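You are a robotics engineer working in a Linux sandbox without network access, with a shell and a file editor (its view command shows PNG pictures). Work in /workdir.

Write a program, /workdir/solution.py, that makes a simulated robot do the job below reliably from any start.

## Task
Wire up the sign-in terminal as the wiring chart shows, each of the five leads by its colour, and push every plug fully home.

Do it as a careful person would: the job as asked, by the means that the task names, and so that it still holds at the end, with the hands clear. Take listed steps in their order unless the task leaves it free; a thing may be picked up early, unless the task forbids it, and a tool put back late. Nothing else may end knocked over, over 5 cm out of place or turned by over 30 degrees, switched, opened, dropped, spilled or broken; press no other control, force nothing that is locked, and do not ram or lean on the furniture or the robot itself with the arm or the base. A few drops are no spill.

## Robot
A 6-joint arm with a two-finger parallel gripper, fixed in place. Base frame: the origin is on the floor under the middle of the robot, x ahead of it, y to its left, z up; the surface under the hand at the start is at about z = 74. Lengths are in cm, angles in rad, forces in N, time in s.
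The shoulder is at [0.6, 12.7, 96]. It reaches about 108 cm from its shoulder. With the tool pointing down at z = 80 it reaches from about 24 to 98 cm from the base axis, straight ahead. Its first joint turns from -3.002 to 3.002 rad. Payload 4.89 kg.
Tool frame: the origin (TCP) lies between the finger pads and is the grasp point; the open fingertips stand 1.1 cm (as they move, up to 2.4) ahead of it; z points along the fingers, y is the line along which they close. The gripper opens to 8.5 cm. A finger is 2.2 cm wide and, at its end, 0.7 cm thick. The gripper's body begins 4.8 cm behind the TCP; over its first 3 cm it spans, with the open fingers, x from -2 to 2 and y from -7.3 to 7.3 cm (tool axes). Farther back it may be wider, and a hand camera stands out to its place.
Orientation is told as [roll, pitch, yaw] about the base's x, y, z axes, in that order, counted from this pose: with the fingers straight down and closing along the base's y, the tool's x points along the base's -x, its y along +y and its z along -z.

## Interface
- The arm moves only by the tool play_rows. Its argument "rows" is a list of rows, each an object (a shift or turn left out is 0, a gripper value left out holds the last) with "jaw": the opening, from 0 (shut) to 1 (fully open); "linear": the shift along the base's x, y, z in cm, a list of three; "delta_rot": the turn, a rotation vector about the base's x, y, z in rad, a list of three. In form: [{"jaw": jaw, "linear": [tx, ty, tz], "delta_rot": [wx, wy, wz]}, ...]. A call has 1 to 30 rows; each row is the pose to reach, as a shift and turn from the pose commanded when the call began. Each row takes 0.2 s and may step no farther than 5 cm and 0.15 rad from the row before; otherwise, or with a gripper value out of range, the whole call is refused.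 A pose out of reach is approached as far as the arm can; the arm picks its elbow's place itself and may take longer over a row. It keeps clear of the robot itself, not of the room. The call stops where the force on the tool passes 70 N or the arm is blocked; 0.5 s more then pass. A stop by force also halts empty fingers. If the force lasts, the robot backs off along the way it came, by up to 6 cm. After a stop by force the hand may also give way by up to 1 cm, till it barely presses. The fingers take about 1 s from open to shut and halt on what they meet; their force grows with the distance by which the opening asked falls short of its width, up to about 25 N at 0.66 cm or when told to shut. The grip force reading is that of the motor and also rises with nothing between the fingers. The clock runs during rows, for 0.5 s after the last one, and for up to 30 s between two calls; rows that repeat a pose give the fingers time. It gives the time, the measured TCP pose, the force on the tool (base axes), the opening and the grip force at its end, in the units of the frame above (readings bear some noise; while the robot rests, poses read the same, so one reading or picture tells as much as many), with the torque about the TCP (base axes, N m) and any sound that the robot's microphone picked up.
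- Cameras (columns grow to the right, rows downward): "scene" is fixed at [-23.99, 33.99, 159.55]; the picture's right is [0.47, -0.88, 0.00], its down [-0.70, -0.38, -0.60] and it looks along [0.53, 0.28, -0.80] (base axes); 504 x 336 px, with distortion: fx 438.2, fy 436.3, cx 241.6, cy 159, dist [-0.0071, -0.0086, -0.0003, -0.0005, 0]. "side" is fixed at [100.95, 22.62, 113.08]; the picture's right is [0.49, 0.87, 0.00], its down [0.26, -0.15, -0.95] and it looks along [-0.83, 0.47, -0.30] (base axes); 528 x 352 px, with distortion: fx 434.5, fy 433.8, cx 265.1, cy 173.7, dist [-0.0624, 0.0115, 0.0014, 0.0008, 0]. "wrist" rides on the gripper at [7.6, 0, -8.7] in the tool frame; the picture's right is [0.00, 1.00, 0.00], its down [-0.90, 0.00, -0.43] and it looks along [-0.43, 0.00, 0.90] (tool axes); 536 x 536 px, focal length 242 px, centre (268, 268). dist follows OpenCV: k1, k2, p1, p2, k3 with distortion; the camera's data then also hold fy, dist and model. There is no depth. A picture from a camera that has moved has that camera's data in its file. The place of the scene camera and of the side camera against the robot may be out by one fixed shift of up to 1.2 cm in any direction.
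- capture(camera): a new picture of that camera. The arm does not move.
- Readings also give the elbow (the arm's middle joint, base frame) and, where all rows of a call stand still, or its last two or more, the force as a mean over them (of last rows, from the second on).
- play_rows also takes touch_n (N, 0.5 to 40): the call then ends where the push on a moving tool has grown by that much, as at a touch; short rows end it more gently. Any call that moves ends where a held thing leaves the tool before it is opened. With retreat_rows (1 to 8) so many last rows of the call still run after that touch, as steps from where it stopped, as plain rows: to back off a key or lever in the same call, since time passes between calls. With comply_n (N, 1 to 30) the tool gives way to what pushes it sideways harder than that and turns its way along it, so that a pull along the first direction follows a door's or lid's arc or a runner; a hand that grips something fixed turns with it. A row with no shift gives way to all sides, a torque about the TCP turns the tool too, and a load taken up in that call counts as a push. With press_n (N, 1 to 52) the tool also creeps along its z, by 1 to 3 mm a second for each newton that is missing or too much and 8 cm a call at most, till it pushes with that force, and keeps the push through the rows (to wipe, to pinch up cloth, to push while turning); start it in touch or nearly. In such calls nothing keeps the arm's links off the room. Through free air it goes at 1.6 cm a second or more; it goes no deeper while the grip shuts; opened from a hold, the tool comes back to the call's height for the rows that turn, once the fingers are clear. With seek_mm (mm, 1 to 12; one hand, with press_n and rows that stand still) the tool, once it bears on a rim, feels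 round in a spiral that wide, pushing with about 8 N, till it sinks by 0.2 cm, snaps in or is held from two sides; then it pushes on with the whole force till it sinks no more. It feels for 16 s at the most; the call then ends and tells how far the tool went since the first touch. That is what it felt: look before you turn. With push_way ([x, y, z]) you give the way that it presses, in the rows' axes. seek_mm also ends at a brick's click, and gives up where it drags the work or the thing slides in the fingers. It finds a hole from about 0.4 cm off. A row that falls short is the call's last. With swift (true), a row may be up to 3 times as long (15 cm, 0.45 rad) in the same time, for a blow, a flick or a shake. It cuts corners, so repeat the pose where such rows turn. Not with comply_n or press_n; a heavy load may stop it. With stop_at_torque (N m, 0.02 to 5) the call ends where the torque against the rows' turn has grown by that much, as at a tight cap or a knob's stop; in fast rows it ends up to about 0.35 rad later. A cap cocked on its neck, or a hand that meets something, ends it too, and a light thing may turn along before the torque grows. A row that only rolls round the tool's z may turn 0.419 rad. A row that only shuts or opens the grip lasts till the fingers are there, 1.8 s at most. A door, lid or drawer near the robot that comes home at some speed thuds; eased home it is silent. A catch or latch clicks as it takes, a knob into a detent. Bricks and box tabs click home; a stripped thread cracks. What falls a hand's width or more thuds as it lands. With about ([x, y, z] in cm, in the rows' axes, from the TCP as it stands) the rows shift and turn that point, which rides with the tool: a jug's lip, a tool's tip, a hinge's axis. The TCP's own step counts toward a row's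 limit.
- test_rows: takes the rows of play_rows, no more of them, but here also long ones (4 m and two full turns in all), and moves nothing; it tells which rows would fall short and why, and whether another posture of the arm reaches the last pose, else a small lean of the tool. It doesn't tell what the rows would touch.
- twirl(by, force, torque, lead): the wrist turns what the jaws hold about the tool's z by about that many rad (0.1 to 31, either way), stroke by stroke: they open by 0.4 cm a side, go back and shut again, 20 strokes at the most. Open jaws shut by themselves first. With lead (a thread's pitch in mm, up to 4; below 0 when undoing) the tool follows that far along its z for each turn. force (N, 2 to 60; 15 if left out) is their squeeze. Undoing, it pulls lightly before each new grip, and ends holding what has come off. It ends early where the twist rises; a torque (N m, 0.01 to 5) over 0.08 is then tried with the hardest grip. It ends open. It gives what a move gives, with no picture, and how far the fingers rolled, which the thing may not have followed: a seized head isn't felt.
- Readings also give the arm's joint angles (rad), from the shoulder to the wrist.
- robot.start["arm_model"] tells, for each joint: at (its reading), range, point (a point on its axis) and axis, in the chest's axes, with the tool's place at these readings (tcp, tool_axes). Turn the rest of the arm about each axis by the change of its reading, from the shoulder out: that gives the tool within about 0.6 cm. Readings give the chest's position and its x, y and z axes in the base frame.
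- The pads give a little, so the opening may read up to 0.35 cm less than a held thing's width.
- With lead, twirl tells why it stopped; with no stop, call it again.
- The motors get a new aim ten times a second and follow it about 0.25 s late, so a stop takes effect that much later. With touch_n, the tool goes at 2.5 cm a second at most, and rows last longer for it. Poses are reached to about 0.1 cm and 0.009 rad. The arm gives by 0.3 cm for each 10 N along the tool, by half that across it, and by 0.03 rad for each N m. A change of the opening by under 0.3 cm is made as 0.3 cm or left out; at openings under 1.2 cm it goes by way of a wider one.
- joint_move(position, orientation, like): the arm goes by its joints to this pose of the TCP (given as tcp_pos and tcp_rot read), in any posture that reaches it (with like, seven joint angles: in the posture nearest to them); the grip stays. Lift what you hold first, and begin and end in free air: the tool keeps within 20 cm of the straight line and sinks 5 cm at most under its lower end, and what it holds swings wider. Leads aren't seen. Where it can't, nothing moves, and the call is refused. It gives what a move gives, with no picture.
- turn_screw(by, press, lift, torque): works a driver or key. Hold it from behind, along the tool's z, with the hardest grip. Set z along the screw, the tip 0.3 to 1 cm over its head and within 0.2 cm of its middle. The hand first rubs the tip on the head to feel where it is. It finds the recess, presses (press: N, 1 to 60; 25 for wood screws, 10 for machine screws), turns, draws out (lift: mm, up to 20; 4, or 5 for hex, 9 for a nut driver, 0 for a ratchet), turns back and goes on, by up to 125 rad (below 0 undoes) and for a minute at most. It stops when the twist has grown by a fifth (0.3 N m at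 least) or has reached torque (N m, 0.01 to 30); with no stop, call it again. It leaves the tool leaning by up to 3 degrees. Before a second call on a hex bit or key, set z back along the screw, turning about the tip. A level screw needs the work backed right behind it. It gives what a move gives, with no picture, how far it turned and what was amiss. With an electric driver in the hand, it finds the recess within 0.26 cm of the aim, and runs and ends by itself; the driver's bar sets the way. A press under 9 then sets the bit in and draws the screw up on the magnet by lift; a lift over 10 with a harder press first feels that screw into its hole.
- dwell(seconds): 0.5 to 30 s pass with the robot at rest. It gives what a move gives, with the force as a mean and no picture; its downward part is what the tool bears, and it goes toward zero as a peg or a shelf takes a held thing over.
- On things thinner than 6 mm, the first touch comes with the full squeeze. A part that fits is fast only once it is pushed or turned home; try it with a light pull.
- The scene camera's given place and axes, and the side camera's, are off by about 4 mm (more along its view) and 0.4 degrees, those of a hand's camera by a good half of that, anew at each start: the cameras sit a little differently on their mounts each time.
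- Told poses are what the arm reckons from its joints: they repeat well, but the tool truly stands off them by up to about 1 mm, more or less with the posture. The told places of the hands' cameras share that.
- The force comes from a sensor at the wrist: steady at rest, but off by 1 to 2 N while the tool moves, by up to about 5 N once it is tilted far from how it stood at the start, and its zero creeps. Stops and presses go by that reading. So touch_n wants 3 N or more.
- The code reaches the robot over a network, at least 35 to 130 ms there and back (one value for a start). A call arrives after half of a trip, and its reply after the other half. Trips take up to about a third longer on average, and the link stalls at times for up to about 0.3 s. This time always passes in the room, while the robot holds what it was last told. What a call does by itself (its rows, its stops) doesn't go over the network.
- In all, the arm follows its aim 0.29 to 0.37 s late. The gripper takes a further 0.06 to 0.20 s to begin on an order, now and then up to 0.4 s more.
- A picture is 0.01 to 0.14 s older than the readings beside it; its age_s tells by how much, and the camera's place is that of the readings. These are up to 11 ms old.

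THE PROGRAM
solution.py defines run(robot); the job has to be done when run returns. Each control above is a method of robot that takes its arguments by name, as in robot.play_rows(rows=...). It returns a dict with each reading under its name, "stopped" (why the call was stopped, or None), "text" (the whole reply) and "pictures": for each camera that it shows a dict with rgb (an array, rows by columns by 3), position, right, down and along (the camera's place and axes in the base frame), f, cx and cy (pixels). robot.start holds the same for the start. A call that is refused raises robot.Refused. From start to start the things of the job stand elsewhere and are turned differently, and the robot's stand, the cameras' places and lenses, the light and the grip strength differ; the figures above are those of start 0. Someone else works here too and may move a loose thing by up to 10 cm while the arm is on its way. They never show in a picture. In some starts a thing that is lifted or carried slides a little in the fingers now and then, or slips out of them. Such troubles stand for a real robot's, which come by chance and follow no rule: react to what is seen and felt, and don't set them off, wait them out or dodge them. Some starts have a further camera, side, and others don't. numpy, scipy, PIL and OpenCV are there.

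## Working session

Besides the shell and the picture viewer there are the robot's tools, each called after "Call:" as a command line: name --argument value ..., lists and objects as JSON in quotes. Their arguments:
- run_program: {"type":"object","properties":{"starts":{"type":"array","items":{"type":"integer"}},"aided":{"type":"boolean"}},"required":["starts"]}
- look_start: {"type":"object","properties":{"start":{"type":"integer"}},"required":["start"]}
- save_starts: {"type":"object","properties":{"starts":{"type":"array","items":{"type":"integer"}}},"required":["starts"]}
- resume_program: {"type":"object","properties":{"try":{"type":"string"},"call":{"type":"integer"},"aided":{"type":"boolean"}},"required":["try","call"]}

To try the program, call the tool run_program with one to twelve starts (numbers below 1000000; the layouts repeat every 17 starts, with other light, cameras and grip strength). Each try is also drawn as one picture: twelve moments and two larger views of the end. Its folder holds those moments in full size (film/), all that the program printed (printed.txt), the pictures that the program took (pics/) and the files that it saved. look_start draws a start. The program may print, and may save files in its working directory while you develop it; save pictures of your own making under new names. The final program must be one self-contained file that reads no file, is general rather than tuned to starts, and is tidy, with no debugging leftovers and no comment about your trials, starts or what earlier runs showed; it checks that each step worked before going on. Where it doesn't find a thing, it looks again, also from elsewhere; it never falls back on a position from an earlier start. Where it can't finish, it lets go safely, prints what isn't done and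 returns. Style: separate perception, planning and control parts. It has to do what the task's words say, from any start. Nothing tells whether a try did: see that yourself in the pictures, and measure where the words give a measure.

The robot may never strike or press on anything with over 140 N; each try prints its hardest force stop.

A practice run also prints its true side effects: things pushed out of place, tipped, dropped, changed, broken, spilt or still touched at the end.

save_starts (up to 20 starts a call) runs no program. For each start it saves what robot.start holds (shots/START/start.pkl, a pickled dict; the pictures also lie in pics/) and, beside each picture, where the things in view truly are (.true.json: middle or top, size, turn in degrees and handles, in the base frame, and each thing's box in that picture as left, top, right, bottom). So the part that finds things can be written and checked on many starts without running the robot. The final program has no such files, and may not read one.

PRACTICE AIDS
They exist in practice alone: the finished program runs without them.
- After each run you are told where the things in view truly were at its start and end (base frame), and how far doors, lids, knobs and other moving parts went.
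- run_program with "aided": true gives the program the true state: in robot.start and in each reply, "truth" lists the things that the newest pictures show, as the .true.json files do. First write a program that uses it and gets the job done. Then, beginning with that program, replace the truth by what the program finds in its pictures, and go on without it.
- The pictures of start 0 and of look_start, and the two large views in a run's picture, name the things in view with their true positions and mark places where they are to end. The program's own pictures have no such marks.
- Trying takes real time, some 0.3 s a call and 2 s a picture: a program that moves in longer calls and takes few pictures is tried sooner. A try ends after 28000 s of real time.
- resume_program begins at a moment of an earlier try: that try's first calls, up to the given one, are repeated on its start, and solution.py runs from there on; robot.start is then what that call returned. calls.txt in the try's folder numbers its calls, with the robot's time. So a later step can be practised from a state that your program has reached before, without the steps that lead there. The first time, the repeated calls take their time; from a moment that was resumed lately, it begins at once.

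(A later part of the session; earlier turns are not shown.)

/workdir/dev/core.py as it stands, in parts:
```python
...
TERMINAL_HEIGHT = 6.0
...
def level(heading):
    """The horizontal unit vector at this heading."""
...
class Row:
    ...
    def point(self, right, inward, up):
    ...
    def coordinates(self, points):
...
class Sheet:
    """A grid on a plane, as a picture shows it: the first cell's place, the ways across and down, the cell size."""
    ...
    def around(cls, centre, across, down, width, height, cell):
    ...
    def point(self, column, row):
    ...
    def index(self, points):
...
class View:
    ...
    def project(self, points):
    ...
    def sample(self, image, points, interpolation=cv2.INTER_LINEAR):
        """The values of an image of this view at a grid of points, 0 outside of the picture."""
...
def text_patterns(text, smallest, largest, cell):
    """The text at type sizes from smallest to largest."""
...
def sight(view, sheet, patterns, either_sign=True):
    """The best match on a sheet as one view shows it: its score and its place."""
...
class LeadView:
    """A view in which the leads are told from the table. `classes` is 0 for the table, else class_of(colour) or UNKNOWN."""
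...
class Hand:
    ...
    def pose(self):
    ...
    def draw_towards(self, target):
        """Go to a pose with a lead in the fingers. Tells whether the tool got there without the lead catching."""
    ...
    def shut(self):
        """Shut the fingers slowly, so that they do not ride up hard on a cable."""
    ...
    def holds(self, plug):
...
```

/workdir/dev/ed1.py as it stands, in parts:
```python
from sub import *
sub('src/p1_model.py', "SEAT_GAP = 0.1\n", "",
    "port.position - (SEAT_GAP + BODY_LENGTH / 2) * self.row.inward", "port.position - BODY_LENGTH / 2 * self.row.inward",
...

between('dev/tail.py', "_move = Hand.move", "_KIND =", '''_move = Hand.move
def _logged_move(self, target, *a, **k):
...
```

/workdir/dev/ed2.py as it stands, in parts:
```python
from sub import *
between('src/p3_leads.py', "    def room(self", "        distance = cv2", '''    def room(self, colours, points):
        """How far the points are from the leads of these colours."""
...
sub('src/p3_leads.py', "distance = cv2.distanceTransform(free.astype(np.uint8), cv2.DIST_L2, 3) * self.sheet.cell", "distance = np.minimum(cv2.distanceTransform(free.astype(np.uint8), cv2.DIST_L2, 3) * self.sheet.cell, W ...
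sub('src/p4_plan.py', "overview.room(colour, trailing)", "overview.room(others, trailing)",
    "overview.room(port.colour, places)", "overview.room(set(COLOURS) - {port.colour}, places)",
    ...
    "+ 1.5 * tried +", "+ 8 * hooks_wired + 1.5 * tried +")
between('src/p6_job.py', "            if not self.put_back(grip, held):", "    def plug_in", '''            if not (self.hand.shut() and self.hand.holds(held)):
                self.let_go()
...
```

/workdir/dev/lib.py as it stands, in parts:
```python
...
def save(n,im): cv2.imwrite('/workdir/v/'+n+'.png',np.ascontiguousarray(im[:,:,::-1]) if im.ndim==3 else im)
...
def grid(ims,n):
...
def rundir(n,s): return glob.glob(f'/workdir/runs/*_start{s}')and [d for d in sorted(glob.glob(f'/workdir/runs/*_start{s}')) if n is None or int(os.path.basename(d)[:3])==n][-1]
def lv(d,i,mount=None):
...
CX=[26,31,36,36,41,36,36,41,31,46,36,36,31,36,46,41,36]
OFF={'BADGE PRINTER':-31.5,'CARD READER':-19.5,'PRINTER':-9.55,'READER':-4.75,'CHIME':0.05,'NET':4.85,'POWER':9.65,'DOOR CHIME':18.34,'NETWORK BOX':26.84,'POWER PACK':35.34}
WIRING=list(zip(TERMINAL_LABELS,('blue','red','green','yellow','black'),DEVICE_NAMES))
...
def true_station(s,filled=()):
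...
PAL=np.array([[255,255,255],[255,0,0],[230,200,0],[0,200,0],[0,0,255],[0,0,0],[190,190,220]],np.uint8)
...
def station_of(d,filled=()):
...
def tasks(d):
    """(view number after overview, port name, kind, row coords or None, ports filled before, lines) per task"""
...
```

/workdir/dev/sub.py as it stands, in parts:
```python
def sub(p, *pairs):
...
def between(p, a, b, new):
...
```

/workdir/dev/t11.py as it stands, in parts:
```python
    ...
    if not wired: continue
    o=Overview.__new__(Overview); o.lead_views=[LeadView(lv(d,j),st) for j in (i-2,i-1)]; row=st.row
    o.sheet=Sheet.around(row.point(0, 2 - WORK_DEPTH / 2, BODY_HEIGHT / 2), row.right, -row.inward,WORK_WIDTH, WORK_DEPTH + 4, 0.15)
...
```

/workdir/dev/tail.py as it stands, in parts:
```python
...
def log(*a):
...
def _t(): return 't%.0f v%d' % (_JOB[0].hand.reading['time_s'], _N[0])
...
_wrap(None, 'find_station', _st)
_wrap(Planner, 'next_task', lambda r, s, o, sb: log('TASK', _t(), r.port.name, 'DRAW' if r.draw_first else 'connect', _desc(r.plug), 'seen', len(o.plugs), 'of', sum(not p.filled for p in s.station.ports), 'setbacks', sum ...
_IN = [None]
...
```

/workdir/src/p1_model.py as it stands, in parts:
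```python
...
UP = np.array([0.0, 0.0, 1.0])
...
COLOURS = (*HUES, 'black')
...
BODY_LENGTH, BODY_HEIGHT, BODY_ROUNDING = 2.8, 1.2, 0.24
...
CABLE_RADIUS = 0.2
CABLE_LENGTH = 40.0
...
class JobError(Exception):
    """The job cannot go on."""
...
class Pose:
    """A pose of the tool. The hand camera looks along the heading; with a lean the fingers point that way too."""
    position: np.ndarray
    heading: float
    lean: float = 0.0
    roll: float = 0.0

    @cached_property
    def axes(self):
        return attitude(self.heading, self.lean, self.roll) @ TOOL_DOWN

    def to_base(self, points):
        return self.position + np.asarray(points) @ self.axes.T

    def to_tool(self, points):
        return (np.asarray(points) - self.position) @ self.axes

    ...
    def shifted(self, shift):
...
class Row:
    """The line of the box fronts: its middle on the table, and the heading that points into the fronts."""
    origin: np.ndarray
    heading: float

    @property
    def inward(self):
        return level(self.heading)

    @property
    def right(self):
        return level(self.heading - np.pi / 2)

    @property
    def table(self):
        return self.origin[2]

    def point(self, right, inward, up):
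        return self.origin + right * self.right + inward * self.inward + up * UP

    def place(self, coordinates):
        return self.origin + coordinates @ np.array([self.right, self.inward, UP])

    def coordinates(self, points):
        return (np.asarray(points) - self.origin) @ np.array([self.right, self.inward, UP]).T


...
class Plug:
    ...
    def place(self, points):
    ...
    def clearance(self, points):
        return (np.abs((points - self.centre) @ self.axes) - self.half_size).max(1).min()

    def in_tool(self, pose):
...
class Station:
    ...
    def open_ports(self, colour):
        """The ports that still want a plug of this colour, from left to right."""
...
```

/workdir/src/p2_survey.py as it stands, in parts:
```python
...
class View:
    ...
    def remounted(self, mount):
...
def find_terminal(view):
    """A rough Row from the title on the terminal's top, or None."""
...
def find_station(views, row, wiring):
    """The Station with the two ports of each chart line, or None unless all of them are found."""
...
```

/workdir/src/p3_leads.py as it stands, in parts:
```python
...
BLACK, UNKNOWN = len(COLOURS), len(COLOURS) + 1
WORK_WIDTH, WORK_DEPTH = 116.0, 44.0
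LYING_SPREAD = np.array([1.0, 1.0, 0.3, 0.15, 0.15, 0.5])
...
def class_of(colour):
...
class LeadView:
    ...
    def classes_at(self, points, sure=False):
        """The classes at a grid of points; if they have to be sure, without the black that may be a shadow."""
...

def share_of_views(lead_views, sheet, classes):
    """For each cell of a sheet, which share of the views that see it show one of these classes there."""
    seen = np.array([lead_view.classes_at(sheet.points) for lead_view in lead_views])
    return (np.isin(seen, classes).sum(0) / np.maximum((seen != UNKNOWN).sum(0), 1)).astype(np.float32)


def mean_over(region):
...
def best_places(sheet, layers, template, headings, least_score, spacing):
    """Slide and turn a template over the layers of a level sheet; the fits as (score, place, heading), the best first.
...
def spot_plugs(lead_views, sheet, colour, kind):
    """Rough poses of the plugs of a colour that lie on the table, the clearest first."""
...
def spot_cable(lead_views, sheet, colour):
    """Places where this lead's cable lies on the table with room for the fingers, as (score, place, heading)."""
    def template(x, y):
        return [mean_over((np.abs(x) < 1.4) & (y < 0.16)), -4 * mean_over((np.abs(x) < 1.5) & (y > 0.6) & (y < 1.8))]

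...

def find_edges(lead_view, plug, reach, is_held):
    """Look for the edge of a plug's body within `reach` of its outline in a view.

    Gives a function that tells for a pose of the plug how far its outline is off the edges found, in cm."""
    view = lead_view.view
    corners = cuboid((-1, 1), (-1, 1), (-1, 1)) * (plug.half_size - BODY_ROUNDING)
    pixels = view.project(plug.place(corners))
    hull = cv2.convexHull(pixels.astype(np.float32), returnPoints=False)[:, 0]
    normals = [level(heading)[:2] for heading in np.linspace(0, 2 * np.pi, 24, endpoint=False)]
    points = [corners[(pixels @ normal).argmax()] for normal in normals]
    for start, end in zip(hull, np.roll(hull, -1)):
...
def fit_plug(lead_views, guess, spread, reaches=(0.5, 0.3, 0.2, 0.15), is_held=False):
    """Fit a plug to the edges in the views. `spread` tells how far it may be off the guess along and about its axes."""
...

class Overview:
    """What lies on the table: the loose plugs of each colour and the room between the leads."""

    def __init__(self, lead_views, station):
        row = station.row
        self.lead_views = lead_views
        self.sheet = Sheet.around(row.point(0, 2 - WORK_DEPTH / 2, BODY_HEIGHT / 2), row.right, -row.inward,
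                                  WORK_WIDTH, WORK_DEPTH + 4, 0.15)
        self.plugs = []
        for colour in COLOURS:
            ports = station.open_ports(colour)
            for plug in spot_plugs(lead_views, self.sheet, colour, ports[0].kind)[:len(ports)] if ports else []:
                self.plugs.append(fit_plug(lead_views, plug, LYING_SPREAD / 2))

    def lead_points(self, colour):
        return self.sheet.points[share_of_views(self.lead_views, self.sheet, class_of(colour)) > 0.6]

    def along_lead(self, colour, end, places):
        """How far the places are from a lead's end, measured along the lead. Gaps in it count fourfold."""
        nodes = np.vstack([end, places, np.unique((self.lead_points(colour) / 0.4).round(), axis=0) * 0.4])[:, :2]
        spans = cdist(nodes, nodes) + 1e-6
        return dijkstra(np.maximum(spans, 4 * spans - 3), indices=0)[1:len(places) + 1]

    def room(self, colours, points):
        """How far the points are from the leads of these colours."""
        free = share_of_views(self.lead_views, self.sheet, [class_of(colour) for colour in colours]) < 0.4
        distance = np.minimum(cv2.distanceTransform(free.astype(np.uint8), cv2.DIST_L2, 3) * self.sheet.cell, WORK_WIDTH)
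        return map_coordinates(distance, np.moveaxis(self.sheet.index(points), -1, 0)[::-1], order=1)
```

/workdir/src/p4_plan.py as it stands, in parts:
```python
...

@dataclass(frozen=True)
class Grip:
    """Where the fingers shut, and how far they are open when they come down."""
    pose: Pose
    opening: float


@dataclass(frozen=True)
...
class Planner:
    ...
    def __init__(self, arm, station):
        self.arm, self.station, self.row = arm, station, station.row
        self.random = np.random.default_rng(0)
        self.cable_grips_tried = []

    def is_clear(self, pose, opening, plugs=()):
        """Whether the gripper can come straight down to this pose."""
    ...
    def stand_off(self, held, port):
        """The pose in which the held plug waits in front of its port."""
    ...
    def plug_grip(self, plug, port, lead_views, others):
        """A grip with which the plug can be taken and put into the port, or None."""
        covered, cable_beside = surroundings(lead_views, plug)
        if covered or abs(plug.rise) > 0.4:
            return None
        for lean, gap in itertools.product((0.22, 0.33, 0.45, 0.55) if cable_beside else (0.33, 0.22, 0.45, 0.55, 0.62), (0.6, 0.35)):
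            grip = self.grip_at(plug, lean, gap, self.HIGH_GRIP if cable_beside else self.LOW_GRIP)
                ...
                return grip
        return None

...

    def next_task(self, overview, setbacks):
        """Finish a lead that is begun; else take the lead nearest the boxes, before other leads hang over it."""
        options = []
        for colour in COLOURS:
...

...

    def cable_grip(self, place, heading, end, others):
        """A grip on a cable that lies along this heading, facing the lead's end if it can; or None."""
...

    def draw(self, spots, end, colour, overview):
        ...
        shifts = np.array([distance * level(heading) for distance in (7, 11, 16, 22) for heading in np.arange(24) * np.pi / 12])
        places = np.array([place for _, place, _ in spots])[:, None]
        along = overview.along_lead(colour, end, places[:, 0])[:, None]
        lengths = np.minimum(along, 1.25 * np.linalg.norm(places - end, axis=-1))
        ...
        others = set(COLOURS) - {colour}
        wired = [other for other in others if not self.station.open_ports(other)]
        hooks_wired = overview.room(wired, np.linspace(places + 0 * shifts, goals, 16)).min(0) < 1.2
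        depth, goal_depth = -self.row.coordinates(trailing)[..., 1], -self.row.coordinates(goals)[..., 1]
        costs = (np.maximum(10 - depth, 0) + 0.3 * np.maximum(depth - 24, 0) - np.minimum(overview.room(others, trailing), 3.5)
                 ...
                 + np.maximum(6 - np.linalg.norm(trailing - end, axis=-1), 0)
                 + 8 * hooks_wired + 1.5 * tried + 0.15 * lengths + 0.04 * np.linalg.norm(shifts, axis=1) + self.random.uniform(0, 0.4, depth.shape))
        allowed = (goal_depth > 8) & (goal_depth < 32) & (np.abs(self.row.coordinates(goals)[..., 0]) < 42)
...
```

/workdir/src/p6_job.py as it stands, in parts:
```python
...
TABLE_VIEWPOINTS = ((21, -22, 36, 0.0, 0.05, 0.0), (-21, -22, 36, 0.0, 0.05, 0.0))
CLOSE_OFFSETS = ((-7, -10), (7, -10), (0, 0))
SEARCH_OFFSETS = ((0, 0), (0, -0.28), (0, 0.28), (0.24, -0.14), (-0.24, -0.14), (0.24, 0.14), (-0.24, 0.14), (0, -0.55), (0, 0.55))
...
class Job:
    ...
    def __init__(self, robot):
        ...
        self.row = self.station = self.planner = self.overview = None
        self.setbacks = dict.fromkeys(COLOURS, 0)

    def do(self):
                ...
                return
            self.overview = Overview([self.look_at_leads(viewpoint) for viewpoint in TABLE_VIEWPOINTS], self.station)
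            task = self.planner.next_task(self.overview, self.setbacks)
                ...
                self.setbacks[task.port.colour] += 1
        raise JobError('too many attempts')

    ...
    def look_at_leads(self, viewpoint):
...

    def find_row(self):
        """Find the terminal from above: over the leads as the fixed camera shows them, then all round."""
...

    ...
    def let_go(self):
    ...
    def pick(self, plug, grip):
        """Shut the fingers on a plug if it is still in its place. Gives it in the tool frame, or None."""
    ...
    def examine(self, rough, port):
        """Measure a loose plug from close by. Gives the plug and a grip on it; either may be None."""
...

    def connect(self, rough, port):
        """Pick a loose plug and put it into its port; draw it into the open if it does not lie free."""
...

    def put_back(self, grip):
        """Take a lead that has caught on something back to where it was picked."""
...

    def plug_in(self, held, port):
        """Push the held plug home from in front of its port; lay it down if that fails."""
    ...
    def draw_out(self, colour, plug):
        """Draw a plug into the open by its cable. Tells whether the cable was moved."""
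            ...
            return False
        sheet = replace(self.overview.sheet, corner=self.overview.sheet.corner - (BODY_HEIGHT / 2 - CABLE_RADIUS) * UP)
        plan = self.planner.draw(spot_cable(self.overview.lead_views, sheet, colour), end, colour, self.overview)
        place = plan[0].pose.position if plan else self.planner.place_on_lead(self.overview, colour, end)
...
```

View /workdir/v/a.png

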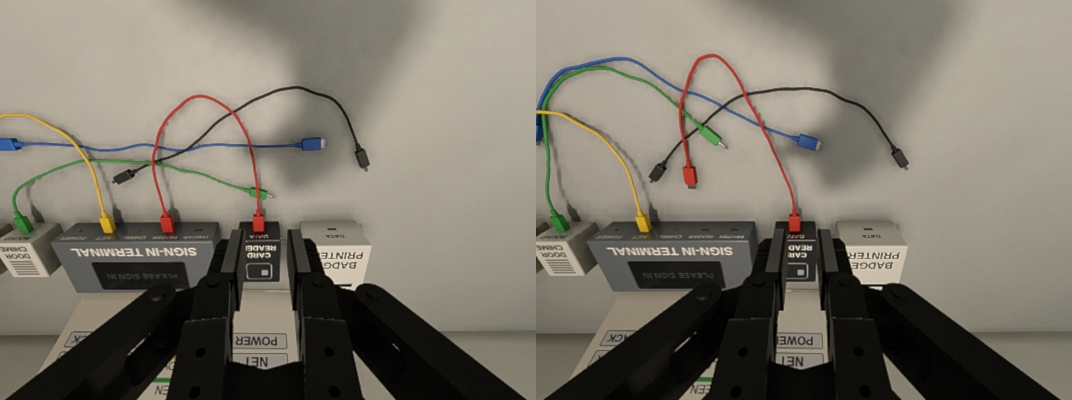

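```bash
cd /workdir/dev && cat > t12.py <<'EOF'
from lib import *
ims=[]
for s,i,u,w,h in ((1,47,24.0,-20.4,2.62),(6,16,4.5,-3.8,0.0),(6,50,-3.3,-24.4,2.62),(9,41,13.9,-18.2,3.32)):
    d=rundir(21,s); st=station_of(d); v=lv(d,i+1); p=st.row.point(u,w,0.2); im=v.rgb.copy(); k=5
    c=v.project(p).round().astype(int); pad=np.pad(im,((300,300),(300,300),(0,0))); print(c)
    im=cv2.resize(pad[c[1]+250:c[1]+350,c[0]+250:c[0]+350],None,fx=3,fy=3,interpolation=cv2.INTER_CUBIC)
    for side in (-1,1):
        q=np.array([p+level(h)*a+level(h+np.pi/2)*side*b for a,b in ((-1.1,.8),(1.1,.8),(1.1,1.55),(-1.1,1.55))])
        cv2.polylines(im,[((v.project(q)-c+50.5)*3).astype(np.int32)],True,(255,0,255),1)
    ims.append(im)
d=rundir(21,1); st=station_of(d); l=LeadView(lv(d,120),st)
save('a',np.vstack([grid(ims,4),grid([np.pad(x[100:330,60:460],((0,0),(0,0),(0,0))) for x in (l.view.rgb,PAL[l.classes],PAL[l.sure_classes])],3)]))
EOF
python t12.py
```

```text
[341 232]
[293 231]
[343 230]
[245 251]
```

View /workdir/v/a.png

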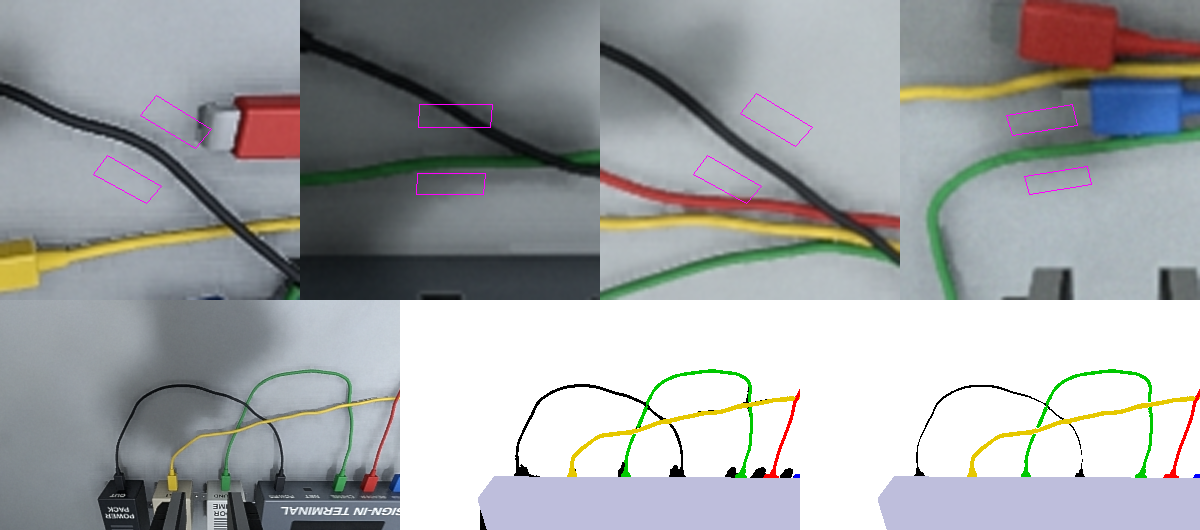

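```bash
cd /workdir && sed -n '/^def find_station/,$p' src/p2_survey.py; grep -n "^def \|^class " src/p2_survey.py | tr '\n' ' '; sed -n '/^def find_sockets/,/^def find_station/p' src/p2_survey.py
```

```text
def find_station(views, row, wiring):
    """The Station with the two ports of each chart line, or None unless all of them are found."""
    front = Sheet.around(row.point(0, 0, LABEL_HEIGHT), row.right, -UP, 2 * TERMINAL_HALF_WIDTH + 3, 4, 0.07)
    tops = Sheet.around(row.point(0, 4, TERMINAL_HEIGHT), row.right, -row.inward, 110, 14, 0.1)
    high_views = [view for view in views if view.centre[2] > row.table + 18]
    marks = {}
    for label, _, device in wiring:
        marks[label], _ = locate(views, front, text_patterns(label, 0.85, 1.2, front.cell), 0.2, 0.65)
        marks[device], _ = locate(high_views, tops, text_patterns(device.replace(' ', '\n'), 0.8, 2.3, tops.cell),
                                  0.3, 0.78)
    if any(mark is None for mark in marks.values()):
        return None
    _, depth, height = np.median(row.coordinates([marks[label] for label, _, _ in wiring]), axis=0)
    row = Row(row.point(0, depth, height - LABEL_HEIGHT), row.heading)
    ports = []
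    for label, colour, device in wiring:
        spots = row.coordinates([marks[label], marks[device]])
        places, kind = find_sockets(views, row, [row.point(right, 0, PORT_HEIGHT) for right, _, _ in spots])
        ports += [Port(name, place, kind, max(spot[2], TERMINAL_HEIGHT), colour)
                  for name, place, spot in zip((label, device), places, spots)]
    if any(port.position is None for port in ports):
        return None
    right, depth, height = row.coordinates([port.position for port in ports]).T
    slope, offset = np.polyfit(right, depth, 1)
    if np.diff(np.sort(right)).min() < 2 or np.ptp(depth - slope * right) > 0.4 or np.ptp(height) > 0.4:
        return None
    return Station(Row(row.point(0, offset, np.median(height) - PORT_HEIGHT), row.heading + np.arctan(slope)), ports)


def find_chart(views, row):
    """A sheet on the upright board behind the terminal, or None."""
    points = []
    for first, second in itertools.combinations(views, 2):
        pixels_a, pixels_b = match_features(first, second)
        good = np.abs(epipolar_errors(first, second, pixels_a, pixels_b)) < 0.8
        points += [meeting_point(np.array([first.centre, second.centre]), np.array(rays), (1, 1))
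                   for rays in zip(first.rays(pixels_a[good]), second.rays(pixels_b[good])) if rays[0] @ rays[1] < 0.995]
    points = np.array(points).reshape(-1, 3)
    right, depth, height = row.coordinates(points).T
    points = points[(np.abs(right) < 50) & (depth > 0) & (depth < 45) & (height > 8.5) & (height < 40)]
    if len(points) < 20:
        return None
    corners = points[np.random.default_rng(0).integers(len(points), size=(3, 200))]
    normals = np.cross(corners[1] - corners[0], corners[2] - corners[0])
    on_board = max((np.abs((points - corner) @ unit(normal)) < 0.4 for corner, normal in zip(corners[0], normals)
                    if np.linalg.norm(normal) > 1), key=np.sum)
    middle = points[on_board].mean(0)
    normal = np.linalg.svd(points[on_board] - middle, full_matrices=False)[2][2]
    normal *= np.sign(normal @ row.inward)
    across = unit(np.cross(normal, UP))
    return Sheet.around(middle, across, np.cross(normal, across), 60, 36, 0.12)


def read_chart(view, sheet):
    """The chart's lines as (terminal label, colour, device name), or None if this view does not show them clearly."""
    rgb = view.sample(view.rgb, sheet.points).astype(np.float32)
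    seen = view.sample(view.unhidden, sheet.points, cv2.INTER_NEAREST)
    rgb /= np.maximum(np.median(rgb[rgb.shape[0] // 3:-rgb.shape[0] // 3, rgb.shape[1] // 3:-rgb.shape[1] // 3],
                                axis=(0, 1)), 1)
    classes = colour_classes(rgb, 0.24)
    paper = cv2.morphologyEx(rgb.max(2), cv2.MORPH_CLOSE, np.ones((round(1.5 / sheet.cell), 1), np.uint8))
    classes[(classes == 0) & (rgb.max(2) < 0.6 * paper)] = len(COLOURS)
    bars = []
    for number in range(1, len(COLOURS) + 1):
        long_runs = cv2.morphologyEx((classes == number) * seen, cv2.MORPH_OPEN,
                                     np.ones((1, round(5 / sheet.cell)), np.uint8))
        _, _, boxes, middles = cv2.connectedComponentsWithStats(long_runs)
        if len(boxes) < 2:
            return None
        largest = 1 + boxes[1:, cv2.CC_STAT_AREA].argmax()
        bars.append((boxes[largest, 0], boxes[largest, 0] + boxes[largest, 2], middles[largest, 1]))

    def read_column(words, ends, side, width):
        boxes = [Sheet.around(sheet.point(end, bar[2]) + side * width / 2 * sheet.across, sheet.across, sheet.down,
                              width + 2, 4.2, sheet.cell) for end, bar in zip(ends, bars)]
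        scores = np.array([[sight(view, box, text_patterns(word, 1.4, 2.6, sheet.cell))[0] for word in words]
                           for box in boxes])
        rows, chosen = linear_sum_assignment(-scores)
        return [words[index] for index in chosen] if scores[rows, chosen].min() > 0.55 else None

    labels = read_column(TERMINAL_LABELS, [bar[0] for bar in bars], -1, 11)
    devices = read_column(DEVICE_NAMES, [bar[1] for bar in bars], 1, 15)
    return list(zip(labels, COLOURS, devices)) if labels and devices else None


def read_wiring(views, row):
    """The chart's lines from the first view that shows them clearly, or None."""
    sheet = find_chart(views, row)
    return sheet and next(filter(None, (read_chart(view, sheet) for view in views)), None)
7:class Sheet: 31:class View: 94:def match_features(first, second): 105:def epipolar_errors(first, second, pixels_a, pixels_b): 111:def calibrate_mount(views): 131:def meeting_point(centres, rays, weights): 147:def draw_text(text): 167:def shrink(drawing, factor): 172:def text_patterns(text, smallest, largest, cell): 178:def socket_patterns(kind, cell): 188:def best_match(image, seen, patterns, either_sign=True): 206:def sight(view, sheet, patterns, either_sign=True): 213:def locate(views, sheet, patterns, slack, least_score, either_sign=True): 234:def colour_classes(rgb, least_saturation): 244:def colourful_spot(view): 252:def find_terminal(view): 270:def find_sockets(views, row, guesses): 282:def find_station(views, row, wiring): 311:def find_chart(views, row): 335:def read_chart(view, sheet): 367:def read_wiring(views, row): def find_sockets(views, row, guesses):
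    """The places of sockets of one kind near the guesses (None for one that is not found), and that kind."""
    def search(guess, kind):
        nearest = sorted(views, key=lambda view: np.linalg.norm(view.centre - guess))[:4]
        sheet = Sheet.around(guess, row.right, -UP, 3.6, 2.8, 0.04)
        return locate(nearest, sheet, socket_patterns(kind, sheet.cell), 0.12, 0.45, either_sign=False)

    finds = {kind: [search(guess, kind) for guess in guesses] for kind in KINDS}
    kind = max(KINDS, key=lambda kind: sum(score for _, score in finds[kind]))
    return [place for place, _ in finds[kind]], kind


def find_station(views, row, wiring):
```

```bash
cd /workdir && sed -n 145,269p src/p2_survey.py; cat > dev/t13.py <<'EOF'
from lib import *
n=int(sys.argv[1])
for s in map(int,sys.argv[2:]):
    d=rundir(n,s); L=open(d+'/log.txt').read().split('\n')
    mount=np.array(re.findall(r'-?\d+\.\d+(?:e-?\d+)?',L[0]),float)
    first=[lv(d,i) for i in range(0,40)]
    k=next(i for i,v in enumerate(first) if abs(v.tool.lean-1.0)<.02)
    row=find_terminal(first[k-1]); views=[v.remounted(mount) for v in first[k:k+13]]
    t=true_station(s)
    _l=locate; out=[]
    def spy(views,sheet,patterns,slack,least,**kw):
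        r=_l(views,sheet,patterns,slack,least,**kw)
        if slack>.15: out.append('%s %.2f'%(None if r[0] is None else t.row.coordinates(r[0]).round(1),r[1]))
        elif r[0] is not None: out.append('s%s %.2f'%(t.row.coordinates(r[0]).round(1),r[1]))
        return r
    core.locate=spy
    print(s,k,t.row.coordinates(row.origin),np.degrees(row.heading),find_station(views,row,WIRING) is not None); print('; '.join(out)); core.locate=_l
EOF
cd dev && python t13.py 21 4 5
```

```text
@lru_cache(None)
def draw_text(text):
    """Centred lines of bold sans-serif capitals, white on black, with DRAWING_SIZE pixels to the em."""
    lines = text.split('\n')
    lengths = [sum(LETTER_WIDTHS[letter] for letter in line) for line in lines]
    width, height = max(lengths) + 0.5, 1.08 * len(lines) + 0.1
    canvas = np.zeros((round(height * DRAWING_SIZE), round(width * DRAWING_SIZE)), np.uint8)
    for number, (line, length) in enumerate(zip(lines, lengths)):
        left = (width - length) / 2
        for letter in line:
            glyph = cv2.putText(np.zeros((160, 160), np.uint8), letter, (10, 130), cv2.FONT_HERSHEY_SIMPLEX, 5, 1)
            strokes = np.argwhere(glyph).astype(float)
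            if len(strokes):
                strokes = (strokes - (strokes.min(0) + strokes.max(0)) / 2) / np.maximum(np.ptp(strokes, axis=0), 1)
                extent = (0.58, LETTER_WIDTHS[letter] - (0.15 if letter in 'ATVWXY' else 0.24))
                middle = (0.59 + 1.08 * number, left + LETTER_WIDTHS[letter] / 2)
                canvas[tuple(((strokes * extent + middle) * DRAWING_SIZE).round().astype(int).T)] = 1
            left += LETTER_WIDTHS[letter]
    return cv2.dilate(canvas, cv2.getStructuringElement(cv2.MORPH_ELLIPSE, (9, 9))).astype(np.float32)


def shrink(drawing, factor):
    small = cv2.resize(drawing, None, fx=factor, fy=factor, interpolation=cv2.INTER_AREA)
    return cv2.GaussianBlur(small, (0, 0), 0.8)


def text_patterns(text, smallest, largest, cell):
    """The text at type sizes from smallest to largest."""
    sizes = np.geomspace(smallest, largest, round(np.log(largest / smallest) / 0.04) + 1)
    return [shrink(draw_text(text), size / cell / DRAWING_SIZE) for size in sizes]


def socket_patterns(kind, cell):
    """A socket with its bright rim, as it looks on a light, a grey and a black front."""
    x, y = np.abs(np.meshgrid(np.arange(-25, 26) * cell, np.arange(-19, 20) * cell))
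    half_width, half_height = np.array(kind.socket) / 2
    outside = np.hypot(x, y) - half_width if kind.is_round else np.maximum(x - half_width, y - half_height)
    hole, with_rim = (np.clip(0.5 - (outside - rim) / cell, 0, 1) for rim in (0, 0.08))
    return [cv2.GaussianBlur((front * (1 - with_rim) + with_rim - hole).astype(np.float32), (0, 0), 0.06 / cell)
            for front in (1.2, 0.5, 0.1)]


def best_match(image, seen, patterns, either_sign=True):
    """The best correlation of a pattern with the seen part of an image, and the column and row of its middle."""
    best = (0.0, 0.0, 0.0)
    for pattern in patterns:
        if pattern.shape[0] + 2 > image.shape[0] or pattern.shape[1] + 2 > image.shape[1]:
            continue
        scores = cv2.matchTemplate(image, pattern, cv2.TM_CCOEFF_NORMED)
        whole = cv2.erode(seen, np.ones(pattern.shape, np.uint8), anchor=(0, 0))[:scores.shape[0], :scores.shape[1]]
        scores = (np.abs(scores) if either_sign else scores) * whole
        row, column = np.add(np.unravel_index(scores[1:-1, 1:-1].argmax(), scores[1:-1, 1:-1].shape), 1)
        if scores[row, column] > best[0]:
            offsets = [np.clip((after - before) / (2 * max(2 * peak - before - after, 1e-6)), -0.5, 0.5)
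                       for before, peak, after in (scores[row, column - 1:column + 2], scores[row - 1:row + 2, column])]
            best = (scores[row, column], column + offsets[0] + (pattern.shape[1] - 1) / 2,
                    row + offsets[1] + (pattern.shape[0] - 1) / 2)
    return best


def sight(view, sheet, patterns, either_sign=True):
    """The best match on a sheet as one view shows it: its score and its place."""
    seen = view.sample(view.unhidden, sheet.points, cv2.INTER_NEAREST)
    score, column, row = best_match(view.sample(view.grey, sheet.points), seen, patterns, either_sign)
    return score, sheet.point(column, row)


def locate(views, sheet, patterns, slack, least_score, either_sign=True):
    """Triangulate a pattern that lies parallel to a sheet and near it. Gives its place (or None) and its score."""
    sightings = [(view.centre, *sight(view, sheet, patterns, either_sign)) for view in views]
    sightings = [sighting for sighting in sightings if sighting[1] > least_score]
    if len(sightings) < 2:
        return None, 0.0
    centres, scores, places = (np.array(column) for column in zip(*sightings))
    rays, weights = unit(places - centres), scores ** 4 / ((places - centres) ** 2).sum(1)
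    best = np.zeros(len(rays), bool)
    for pair in map(list, itertools.combinations(range(len(rays)), 2)):
        if rays[pair[0]] @ rays[pair[1]] < 0.985:
            point = meeting_point(centres[pair], rays[pair], weights[pair])
            agree = np.linalg.norm(np.cross(rays, point - centres), axis=1) < slack
            near = abs((point - sheet.corner) @ np.cross(sheet.across, sheet.down)) < 10 * slack
            if near and agree[pair].all() and weights[agree].sum() > weights[best].sum():
                best = agree
    if not best.any():
        return None, 0.0
    return meeting_point(centres[best], rays[best], weights[best]), np.sort(scores[best])[-2:].mean()


def colour_classes(rgb, least_saturation):
    """For each pixel of a white-balanced image, 1 + the index in COLOURS of its hue; 0 where it is not colourful."""
    hue, saturation, value = cv2.split(cv2.cvtColor(rgb.astype(np.float32), cv2.COLOR_RGB2HSV))
    classes = np.zeros(hue.shape, np.uint8)
    colourful = (saturation > least_saturation) & (saturation * value > 0.07)
    for number, centre in enumerate(HUES.values(), 1):
        classes[colourful & (np.abs((hue - centre + 180) % 360 - 180) < (24 if centre < 90 else 36))] = number
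    return classes


def colourful_spot(view):
    """Roughly where a fixed camera sees the leads on the table, or None."""
    classes = colour_classes(view.rgb / np.median(view.rgb, axis=(0, 1)), 0.4)
    spots = [np.median(view.at_height(view.pixels[classes == number], ROUGH_TABLE_HEIGHT), axis=0)
             for number in range(1, len(HUES) + 1) if (classes == number).sum() > 20]
    return np.median(spots, axis=0) if spots else None


def find_terminal(view):
    """A rough Row from the title on the terminal's top, or None."""
    def search(centre, headings, width, height, cell):
        patterns = text_patterns(TERMINAL_TITLE, 2.13, 2.13, cell)
        sheets = [Sheet.around(centre, level(heading - np.pi / 2), -level(heading), width, height, cell)
                  for heading in headings]
        return sorted(((*sight(view, sheet, patterns, either_sign=False), heading)
                       for sheet, heading in zip(sheets, headings)), key=lambda hit: -hit[0])

    middle = view.at_height(view.middle * [1, 0.7], ROUGH_TABLE_HEIGHT + TERMINAL_HEIGHT)
    rough = search(middle, np.radians(np.arange(-180, 180, 2)), 100, 100, 0.22)[:8]
    score, place, heading = max((search(place, heading + np.radians(np.arange(-3, 3.1, 0.5)), 25, 7, 0.15)[0]
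                                 for _, place, heading in rough), key=lambda hit: hit[0])
    if score < 0.58:
        return None
    return Row(place - TITLE_SETBACK * level(heading) - TERMINAL_HEIGHT * UP, heading)


4 1 [-0.11 -0.31  0.  ] 90.0 False
[-9.5 -0.1  4.9] 0.87; [-31.5   2.7   7.5] 0.87; [-4.7 -0.1  4.9] 0.89; [-19.4   2.2   5.8] 0.90; [ 0.  -0.1  4.9] 0.90; [18.3  1.7  6.2] 0.88; [ 4.9 -0.1  4.9] 0.90; None 0.00; [ 9.7 -0.1  4.9] 0.89; [35.3  2.7  5.8] 0.87
5 1 [0.09 0.36 0.  ] 90.5 False
[-9.6 -0.1  4.9] 0.91; [-31.5   2.7   7.4] 0.88; [-4.8 -0.1  4.9] 0.89; [-19.5   2.1   5.7] 0.95; [-0.1 -0.1  4.8] 0.91; [18.2  1.6  6.1] 0.89; [ 4.7 -0.1  4.8] 0.93; None 0.00; [ 9.5 -0.1  4.8] 0.93; [35.2  2.7  5.7] 0.89
```

```bash
cd /workdir/dev && cat > t14.py <<'EOF'
from lib import *
ims=[]
for n,s in ((21,4),(21,5),(21,1),(21,2),(21,6),(21,9)):
    d=rundir(n,s); L=open(d+'/log.txt').read().split('\n')
    mount=np.array(re.findall(r'-?\d+\.\d+(?:e-?\d+)?',L[0]),float)
    first=[lv(d,i) for i in range(0,16)]
    k=next(i for i,v in enumerate(first) if abs(v.tool.lean-1.0)<.02)
    row=find_terminal(first[k-1]); views=[v.remounted(mount) for v in first[k:k+13]]
    t=true_station(s)
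    tops = Sheet.around(row.point(0, 4, TERMINAL_HEIGHT), row.right, -row.inward, 110, 14, 0.1)
    hv=[view for view in views if view.centre[2] > row.table + 18]
    for name in ('NETWORK BOX','POWER PACK','DOOR CHIME','CARD READER','BADGE PRINTER'):
        print(s,name[:5],' '.join('%.0f:%.2f'%(t.row.coordinates(p)[0],sc) for v in hv for sc,p in [sight(v,tops,text_patterns(name.replace(' ','\n'),.8,2.3,.1))]))
    if s in (4,5): ims+=[v.sample(v.rgb,tops.points)[20:,700:1000] for v in hv[-3:]]
save('a',grid(ims,3))
EOF
python t14.py
```

```text
4 NETWO 5:0.57 -23:0.57 -31:0.61 -30:0.60 27:0.75 27:0.73 27:0.87
4 POWER -4:0.54 -20:0.51 -11:0.54 -19:0.56 35:0.85 35:0.80 35:0.88
4 DOOR  18:0.85 -20:0.57 -20:0.56 -20:0.57 18:0.88 18:0.79 18:0.88
4 CARD  -8:0.52 -19:0.87 -19:0.82 -20:0.89 35:0.61 35:0.60 -19:0.91
4 BADGE -19:0.53 -19:0.54 -32:0.84 -31:0.84 35:0.70 35:0.72 -33:0.90
5 NETWO 5:0.60 4:0.57 -31:0.61 -30:0.61 27:0.77 27:0.69 27:0.90
5 POWER -4:0.55 -9:0.52 -11:0.57 -19:0.54 35:0.92 35:0.87 35:0.87
5 DOOR  18:0.80 -20:0.57 -20:0.57 -19:0.57 18:0.89 18:0.83 18:0.90
5 CARD  18:0.53 -19:0.89 -20:0.94 -20:0.91 35:0.61 35:0.60 -19:0.96
5 BADGE -19:0.53 -19:0.61 -32:0.87 -31:0.86 35:0.72 35:0.73 -33:0.90
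1 NETWO 5:0.58 9:0.55 -31:0.60 -30:0.61 27:0.80 27:0.71 26:0.88
1 POWER -8:0.56 -5:0.51 -20:0.56 -19:0.54 35:0.90 35:0.87 35:0.91
1 DOOR  18:0.85 -20:0.58 -15:0.55 -19:0.56 18:0.90 18:0.83 18:0.90
1 CARD  -19:0.52 -19:0.86 -20:0.90 -20:0.91 35:0.62 35:0.60 -19:0.95
1 BADGE -1:0.56 -19:0.60 -32:0.90 -31:0.87 35:0.75 35:0.71 -33:0.92
2 NETWO 5:0.65 4:0.60 -6:0.60 -30:0.60 27:0.91 27:0.88 27:0.95
2 POWER 5:0.58 -5:0.58 -20:0.61 -19:0.55 35:0.89 35:0.90 35:0.90
2 DOOR  18:0.91 -0:0.59 -11:0.61 -20:0.57 18:0.94 18:0.90 18:0.93
2 CARD  9:0.52 -19:0.94 -20:0.94 -20:0.94 35:0.63 35:0.64 -19:0.92
2 BADGE -19:0.54 -19:0.66 -32:0.88 -31:0.88 35:0.74 35:0.76 -33:0.94
6 NETWO 5:0.60 4:0.59 -31:0.61 -30:0.61 27:0.85 27:0.83 27:0.96
6 POWER 5:0.56 -9:0.56 -11:0.59 -19:0.54 35:0.91 35:0.90 35:0.70
6 DOOR  18:0.83 -20:0.59 -17:0.57 -20:0.59 18:0.93 18:0.89 18:0.94
6 CARD  19:0.54 -19:0.94 -19:0.94 -20:0.94 35:0.62 35:0.60 -19:0.93
6 BADGE -19:0.55 -19:0.64 -32:0.90 -31:0.90 35:0.74 35:0.74 -33:0.95
9 NETWO 5:0.64 4:0.57 -31:0.60 -30:0.61 27:0.90 27:0.82 27:0.93
9 POWER 5:0.61 -9:0.54 -20:0.59 -19:0.54 35:0.90 35:0.91 35:0.88
9 DOOR  18:0.88 -0:0.62 -11:0.63 -19:0.57 18:0.93 18:0.91 18:0.93
9 CARD  -4:0.55 -19:0.92 -20:0.94 -20:0.94 35:0.64 35:0.61 -19:0.93
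9 BADGE -4:0.55 -19:0.64 -32:0.91 -31:0.88 35:0.76 35:0.73 -33:0.95
```

View /workdir/v/a.png

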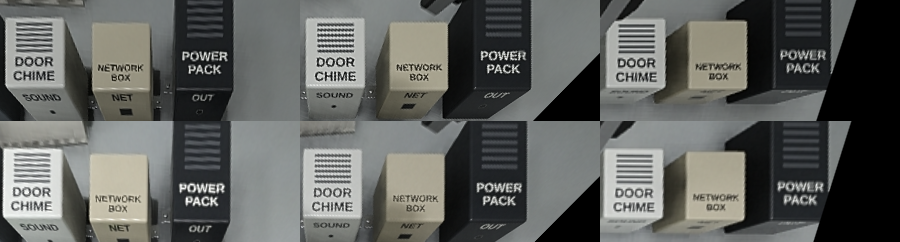

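```bash
cd /workdir/dev && cat > ed3.py <<'EOF'
from sub import *
sub('src/p2_survey.py', "0.3, 0.78)", "0.3, 0.68)")
sub('src/p1_model.py', "        return (np.abs((points - self.centre) @ self.axes) - self.half_size).max(1).min()\n",
'''        """The least distance of the points from the body, the tip and the boot."""
        offsets = np.abs((points - self.centre) @ self.axes)
        ends = np.array([BODY_LENGTH / 2 + self.kind.tip, self.kind.socket[0] / 2, self.kind.socket[1] / 2])
        return min((offsets - half_size).max(1).min() for half_size in (self.half_size, ends))
''')
sub('src/p3_leads.py', "def share_of_views(lead_views, sheet, classes):", "def share_of_views(lead_views, sheet, classes, sure=False):",
    "lead_view.classes_at(sheet.points) for", "lead_view.classes_at(sheet.points, sure) for",
    "WORK_WIDTH, WORK_DEPTH = 116.0, 44.0", "WORK_WIDTH, WORK_DEPTH = 116.0, 46.0")
between('src/p3_leads.py', "        return [mean_over((np.abs(x) < 1.4)", "\n\ndef find_edges", '''        beside = mean_over((np.abs(x) < 1.4) & (y > 0.65) & (y < 1.75))
        return [mean_over((np.abs(x) < 1.4) & (y < 0.16)), -1.5 * beside, -4 * beside]

    layers = [share_of_views(lead_views, sheet, class_of(colour)) ** 2,
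              *(share_of_views(lead_views, sheet, range(1, UNKNOWN), sure) for sure in (False, True))]
    return best_places(sheet, layers, template, np.radians(np.arange(0, 180, 10)), 0.3, 1.2)
''')
between('src/p3_leads.py', "class Overview", "    def along_lead", '''class Overview:
    """What lies on the table: the loose plugs of each colour and the room between the leads."""

    def __init__(self, lead_views, station):
        row = station.row
        self.lead_views = lead_views
        self.sheet, plug_sheet = (Sheet.around(row.point(0, 2 - WORK_DEPTH / 2, height), row.right, -row.inward,
                                               WORK_WIDTH, WORK_DEPTH + 4, 0.15) for height in (CABLE_RADIUS, BODY_HEIGHT / 2))
        self.leads = {colour: share_of_views(lead_views, self.sheet, class_of(colour), sure=True) > 0.3 for colour in COLOURS}
        self.plugs = []
        for colour in COLOURS:
            ports = station.open_ports(colour)
            for plug in spot_plugs(lead_views, plug_sheet, colour, ports[0].kind)[:len(ports)] if ports else []:
                self.plugs.append(fit_plug(lead_views, plug, LYING_SPREAD / 2))
        self.is_complete = len(self.plugs) == sum(not port.filled for port in station.ports)

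    def lead_points(self, colour):
        """Points all along a lead, about 0.4 cm apart."""
        return np.unique((self.sheet.points[self.leads[colour]] / 0.4).round(), axis=0) * 0.4

''')
sub('src/p3_leads.py', "np.unique((self.lead_points(colour) / 0.4).round(), axis=0) * 0.4])[:, :2]", "self.lead_points(colour)])[:, :2]",
    "        free = share_of_views(self.lead_views, self.sheet, [class_of(colour) for colour in colours]) < 0.4\n",
    "        free = sum((self.leads[colour] for colour in colours), np.zeros(self.sheet.points.shape[:2])) == 0\n")
sub('src/p1_model.py', '''    @cached_property
    def boxes''', '''    @property
    def wired(self):
        """The colours of the leads that are in at both ends."""
        return [colour for colour in COLOURS if not self.open_ports(colour)]

    @cached_property
    def boxes''')
sub('src/p4_plan.py', "        self.cable_grips_tried = []\n", "        self.cable_grips_tried = []\n        self.attempts = {colour: [] for colour in COLOURS}\n",
    "        if covered or abs(plug.rise) > 0.4:", "        if (covered and self.attempts[plug.colour].count(DRAW) < 4) or abs(plug.rise) > 0.4:",
    '''        wired = [other for other in others if not self.station.open_ports(other)]
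        hooks_wired = overview.room(wired, np.linspace(places + 0 * shifts, goals, 16)).min(0) < 1.2
''', '''        hooks_wired, stays_under = (overview.room(self.station.wired, np.linspace(start, goals, 16)).min(0) < 1.2
                                    for start in (places + 0 * shifts, trailing))
''', "+ 8 * hooks_wired +", "+ 8 * hooks_wired + 3 * stays_under + 5 * doubts +",
    "        places = np.array([place for _, place, _ in spots])[:, None]\n",
    "        doubts = np.array([1 - score for score, _, _ in spots])[:, None]\n        places = np.array([place for _, place, _ in spots])[:, None]\n",
    '''@dataclass(frozen=True)
class Task:
    """A port and the loose plug for it (None if it is not in sight), which may have to be drawn into the open first."""
    port: Port
    plug: Plug
    draw_first: bool
''', '''CONNECT, DRAW = 'connect', 'draw'


@dataclass(frozen=True)
class Task:
    """A port and its loose plug (None if it is not in sight), to CONNECT or first to DRAW into the open."""
    action: str
    port: Port
    plug: Plug
''')
between('src/p4_plan.py', "    def next_task", "    def cable_grip", '''    def lies_free(self, plug, port, overview):
        """Whether a plug can be picked, without lifting a wired lead that may then be carried along."""
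        attempts, points = self.attempts[plug.colour], overview.lead_points(plug.colour)
        behind = points[(np.linalg.norm(points - plug.centre, axis=1) < 9) & ((points - plug.centre) @ plug.axes[:, 0] < 0)]
        under_wired = np.any(overview.room(self.station.wired, behind) < 0.4)
        if (under_wired and attempts.count(DRAW) < 2) or attempts[-2:] == [CONNECT, CONNECT]:
            return False
        others = [other for other in overview.plugs if other is not plug]
        return self.plug_grip(plug, port, overview.lead_views, others) is not None

    def next_task(self, overview):
        """Finish a lead that is begun; else take the lead nearest the boxes, before other leads hang over it."""
        options = []
        for colour in COLOURS:
            ports = self.station.open_ports(colour)
            plugs = sorted((plug for plug in overview.plugs if plug.colour == colour), key=lambda plug: plug.centre @ self.row.right)
            if not ports:
                continue
            depths = [-self.row.coordinates(plug.centre)[1] for plug in plugs]
            cost = 5 * max(len(self.attempts[colour]) - 2, 0) + (0.5 * np.mean(depths or [20]) if len(ports) == 2 else -10)
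            if len(plugs) < len(ports):
                options.append((cost + 10, Task(DRAW, ports[0], None)))
                ports = ports[::-1] if plugs and plugs[0].axes[:, 0] @ self.row.right > 0 else ports
            for plug, port, depth in zip(plugs, ports, depths):
                if self.lies_free(plug, port, overview):
                    span = min((np.linalg.norm(other.centre - port.position) for other in plugs if other is not plug), default=36)
                    options.append((cost + 0.5 * max(32 - span, 0) - 0.02 * span, Task(CONNECT, port, plug)))
                else:
                    options.append((cost + (-2 if depth < 5.5 else 3), Task(DRAW, port, plug)))
        return min(options, key=lambda option: option[0])[1]

    def record(self, task):
        """Keep count of what has been tried since a lead last got a plug in."""
        colour = task.port.colour
        self.attempts[colour] = [] if task.port.filled else [*self.attempts[colour], task.action]

    def lead_end(self, overview, colour):
        """The best guess at where a plug is that is not in sight: the part of its lead farthest from the other end."""
        points = overview.lead_points(colour)
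        if not len(points):
            return None
        known = ([plug.centre for plug in overview.plugs if plug.colour == colour]
                 + [port.position for port in self.station.ports if port.colour == colour and port.filled]
                 + [points[cdist(points, points).sum(1).argmin()]])
        along = overview.along_lead(colour, known[0], points)
        return points[np.where(along < 1.5 * CABLE_LENGTH, along, -along).argmax()]

''')
between('src/p6_job.py', "            self.overview = Overview([", "        raise JobError('too many", '''            self.look_over_table()
            task = self.planner.next_task(self.overview)
            if task.action == CONNECT:
                task = self.connect(task)
            if task.action == DRAW:
                self.draw_out(task.port.colour, task.plug)
            self.planner.record(task)
''')
sub('src/p6_job.py', "        self.setbacks = dict.fromkeys(COLOURS, 0)\n", "",
    "CLOSE_OFFSETS =", "FURTHER_VIEWPOINTS = ((-21, -31, 34, 0.0, -0.2, 0.0), (21, -31, 34, 0.0, -0.2, 0.0))\nCLOSE_OFFSETS =",
    "    def find_row(self):", '''    def look_over_table(self):
        """Find the loose plugs; from further places too if one is missing."""
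        lead_views = []
        for viewpoints in (TABLE_VIEWPOINTS, FURTHER_VIEWPOINTS):
            lead_views += [self.look_at_leads(viewpoint) for viewpoint in viewpoints]
            self.overview = Overview(lead_views, self.station)
            if self.overview.is_complete:
                return

    def find_row(self):''',
    "        sheet = replace(self.overview.sheet, corner=self.overview.sheet.corner - (BODY_HEIGHT / 2 - CABLE_RADIUS) * UP)\n", "",
    "spot_cable(self.overview.lead_views, sheet, colour)", "spot_cable(self.overview.lead_views, self.overview.sheet, colour)")
between('src/p6_job.py', "    def connect(self", "    def put_back", '''    def connect(self, task):
        """Pick a loose plug and put it into its port. Gives the task, changed to DRAW if the plug does not come free."""
        plug, grip = self.examine(task.plug, task.port)
        if not grip:
            return Task(DRAW, task.port, plug) if plug else task
        held = self.pick(plug, grip)
        if held is None:
            return task
        if (self.hand.draw_towards(grip.pose.shifted(self.planner.CARRY_HEIGHT * UP))
                and self.hand.draw_towards(self.planner.stand_off(held, task.port))):
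            self.plug_in(held, task.port)
        elif self.hand.shut() and self.hand.holds(held):
            self.put_back(grip)
            return Task(DRAW, task.port, plug)
        else:
            self.let_go()
        return task

''')
sub('dev/tail.py', "lambda r, s, o, sb: log('TASK', _t(), r.port.name, 'DRAW' if r.draw_first else 'connect',", "lambda r, s, o: log('TASK', _t(), r.port.name, 'DRAW' if r.action == DRAW else 'connect',",
    "'setbacks', sum(sb.values())))", "'setbacks', len(s.attempts[r.port.colour])))")
between('dev/t11.py', "    o=Overview.__new__", "    out.append(", '''    o=Overview([LeadView(lv(d,j),st) for j in (i-2,i-1)],st)
    p=min(o.plugs,key=lambda p:np.linalg.norm(p.centre-st.row.place(uvw)))
    P=o.lead_points(c); P=P[(P-p.centre)@p.axes[:,0]<0]; r=o.room(wired,P); near=np.linalg.norm(P-p.centre,axis=1)[r<.4]
''')
EOF
python ed3.py && python t11.py
```

```text
1 ['POWER PACK 7', 'POWER 99', 'BADGE PRINTER 27', 'PRINTER 99', 'CARD READER 99', 'READER 30', 'NETWORK BOX 31', 'NET 1']
9 ['POWER PACK 6', 'POWER 0', 'BADGE PRINTER 28', 'PRINTER 99', 'NET 99', 'NETWORK BOX 24', 'CARD READER 1', 'READER 29']
2 ['DOOR CHIME 1', 'CHIME 28', 'NETWORK BOX 12', 'NET 11', 'BADGE PRINTER 43', 'PRINTER 99', 'CARD READER 99', 'READER 30']
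4 ['DOOR CHIME 1', 'CHIME 1', 'BADGE PRINTER 40', 'PRINTER 99', 'CARD READER 99', 'READER 30', 'NETWORK BOX 99', 'NET 22']
5 ['POWER PACK 11', 'POWER 99', 'BADGE PRINTER 26', 'PRINTER 3!', 'PRINTER 99', 'NETWORK BOX 41', 'NET 8', 'CARD READER 3', 'READER 30']
6 ['NETWORK BOX 99', 'NET 99', 'POWER 12', 'POWER PACK 18', 'CARD READER 99', 'READER 18', 'DOOR CHIME 13', 'CHIME 15']
```

```bash
cd /workdir/dev && cat > t15.py <<'EOF'
from lib import *
ims=[]
for s,want in ((1,'NET'),(9,'POWER'),(9,'CARD READER'),(2,'DOOR CHIME'),(4,'CHIME'),(5,'CARD READER')):
  d=rundir(21,s)
  i,name,kind,uvw,filled,block=[t for t in tasks(d) if t[1]==want and t[2]=='connect'][-1]
  st=station_of(d,filled); o=Overview([LeadView(lv(d,j),st) for j in (i-2,i-1)],st)
  im=np.full(o.sheet.points.shape,255,np.uint8)
  for c in COLOURS: im[o.leads[c]]=PAL[class_of(c)]
  x,y=o.sheet.index(st.row.place(uvw)).astype(int); v=o.lead_views[int(uvw[0]<0)].view
  crop=lambda a: cv2.resize(np.pad(a,((80,80),(80,80),(0,0)))[y+20:y+140,x:x+160],None,fx=1.75,fy=1.75)
  ims+=[crop(v.sample(v.rgb,o.sheet.points)),crop(im)]
save('a',grid(ims,4))
EOF
python t15.py
```

```text
(no output)
```

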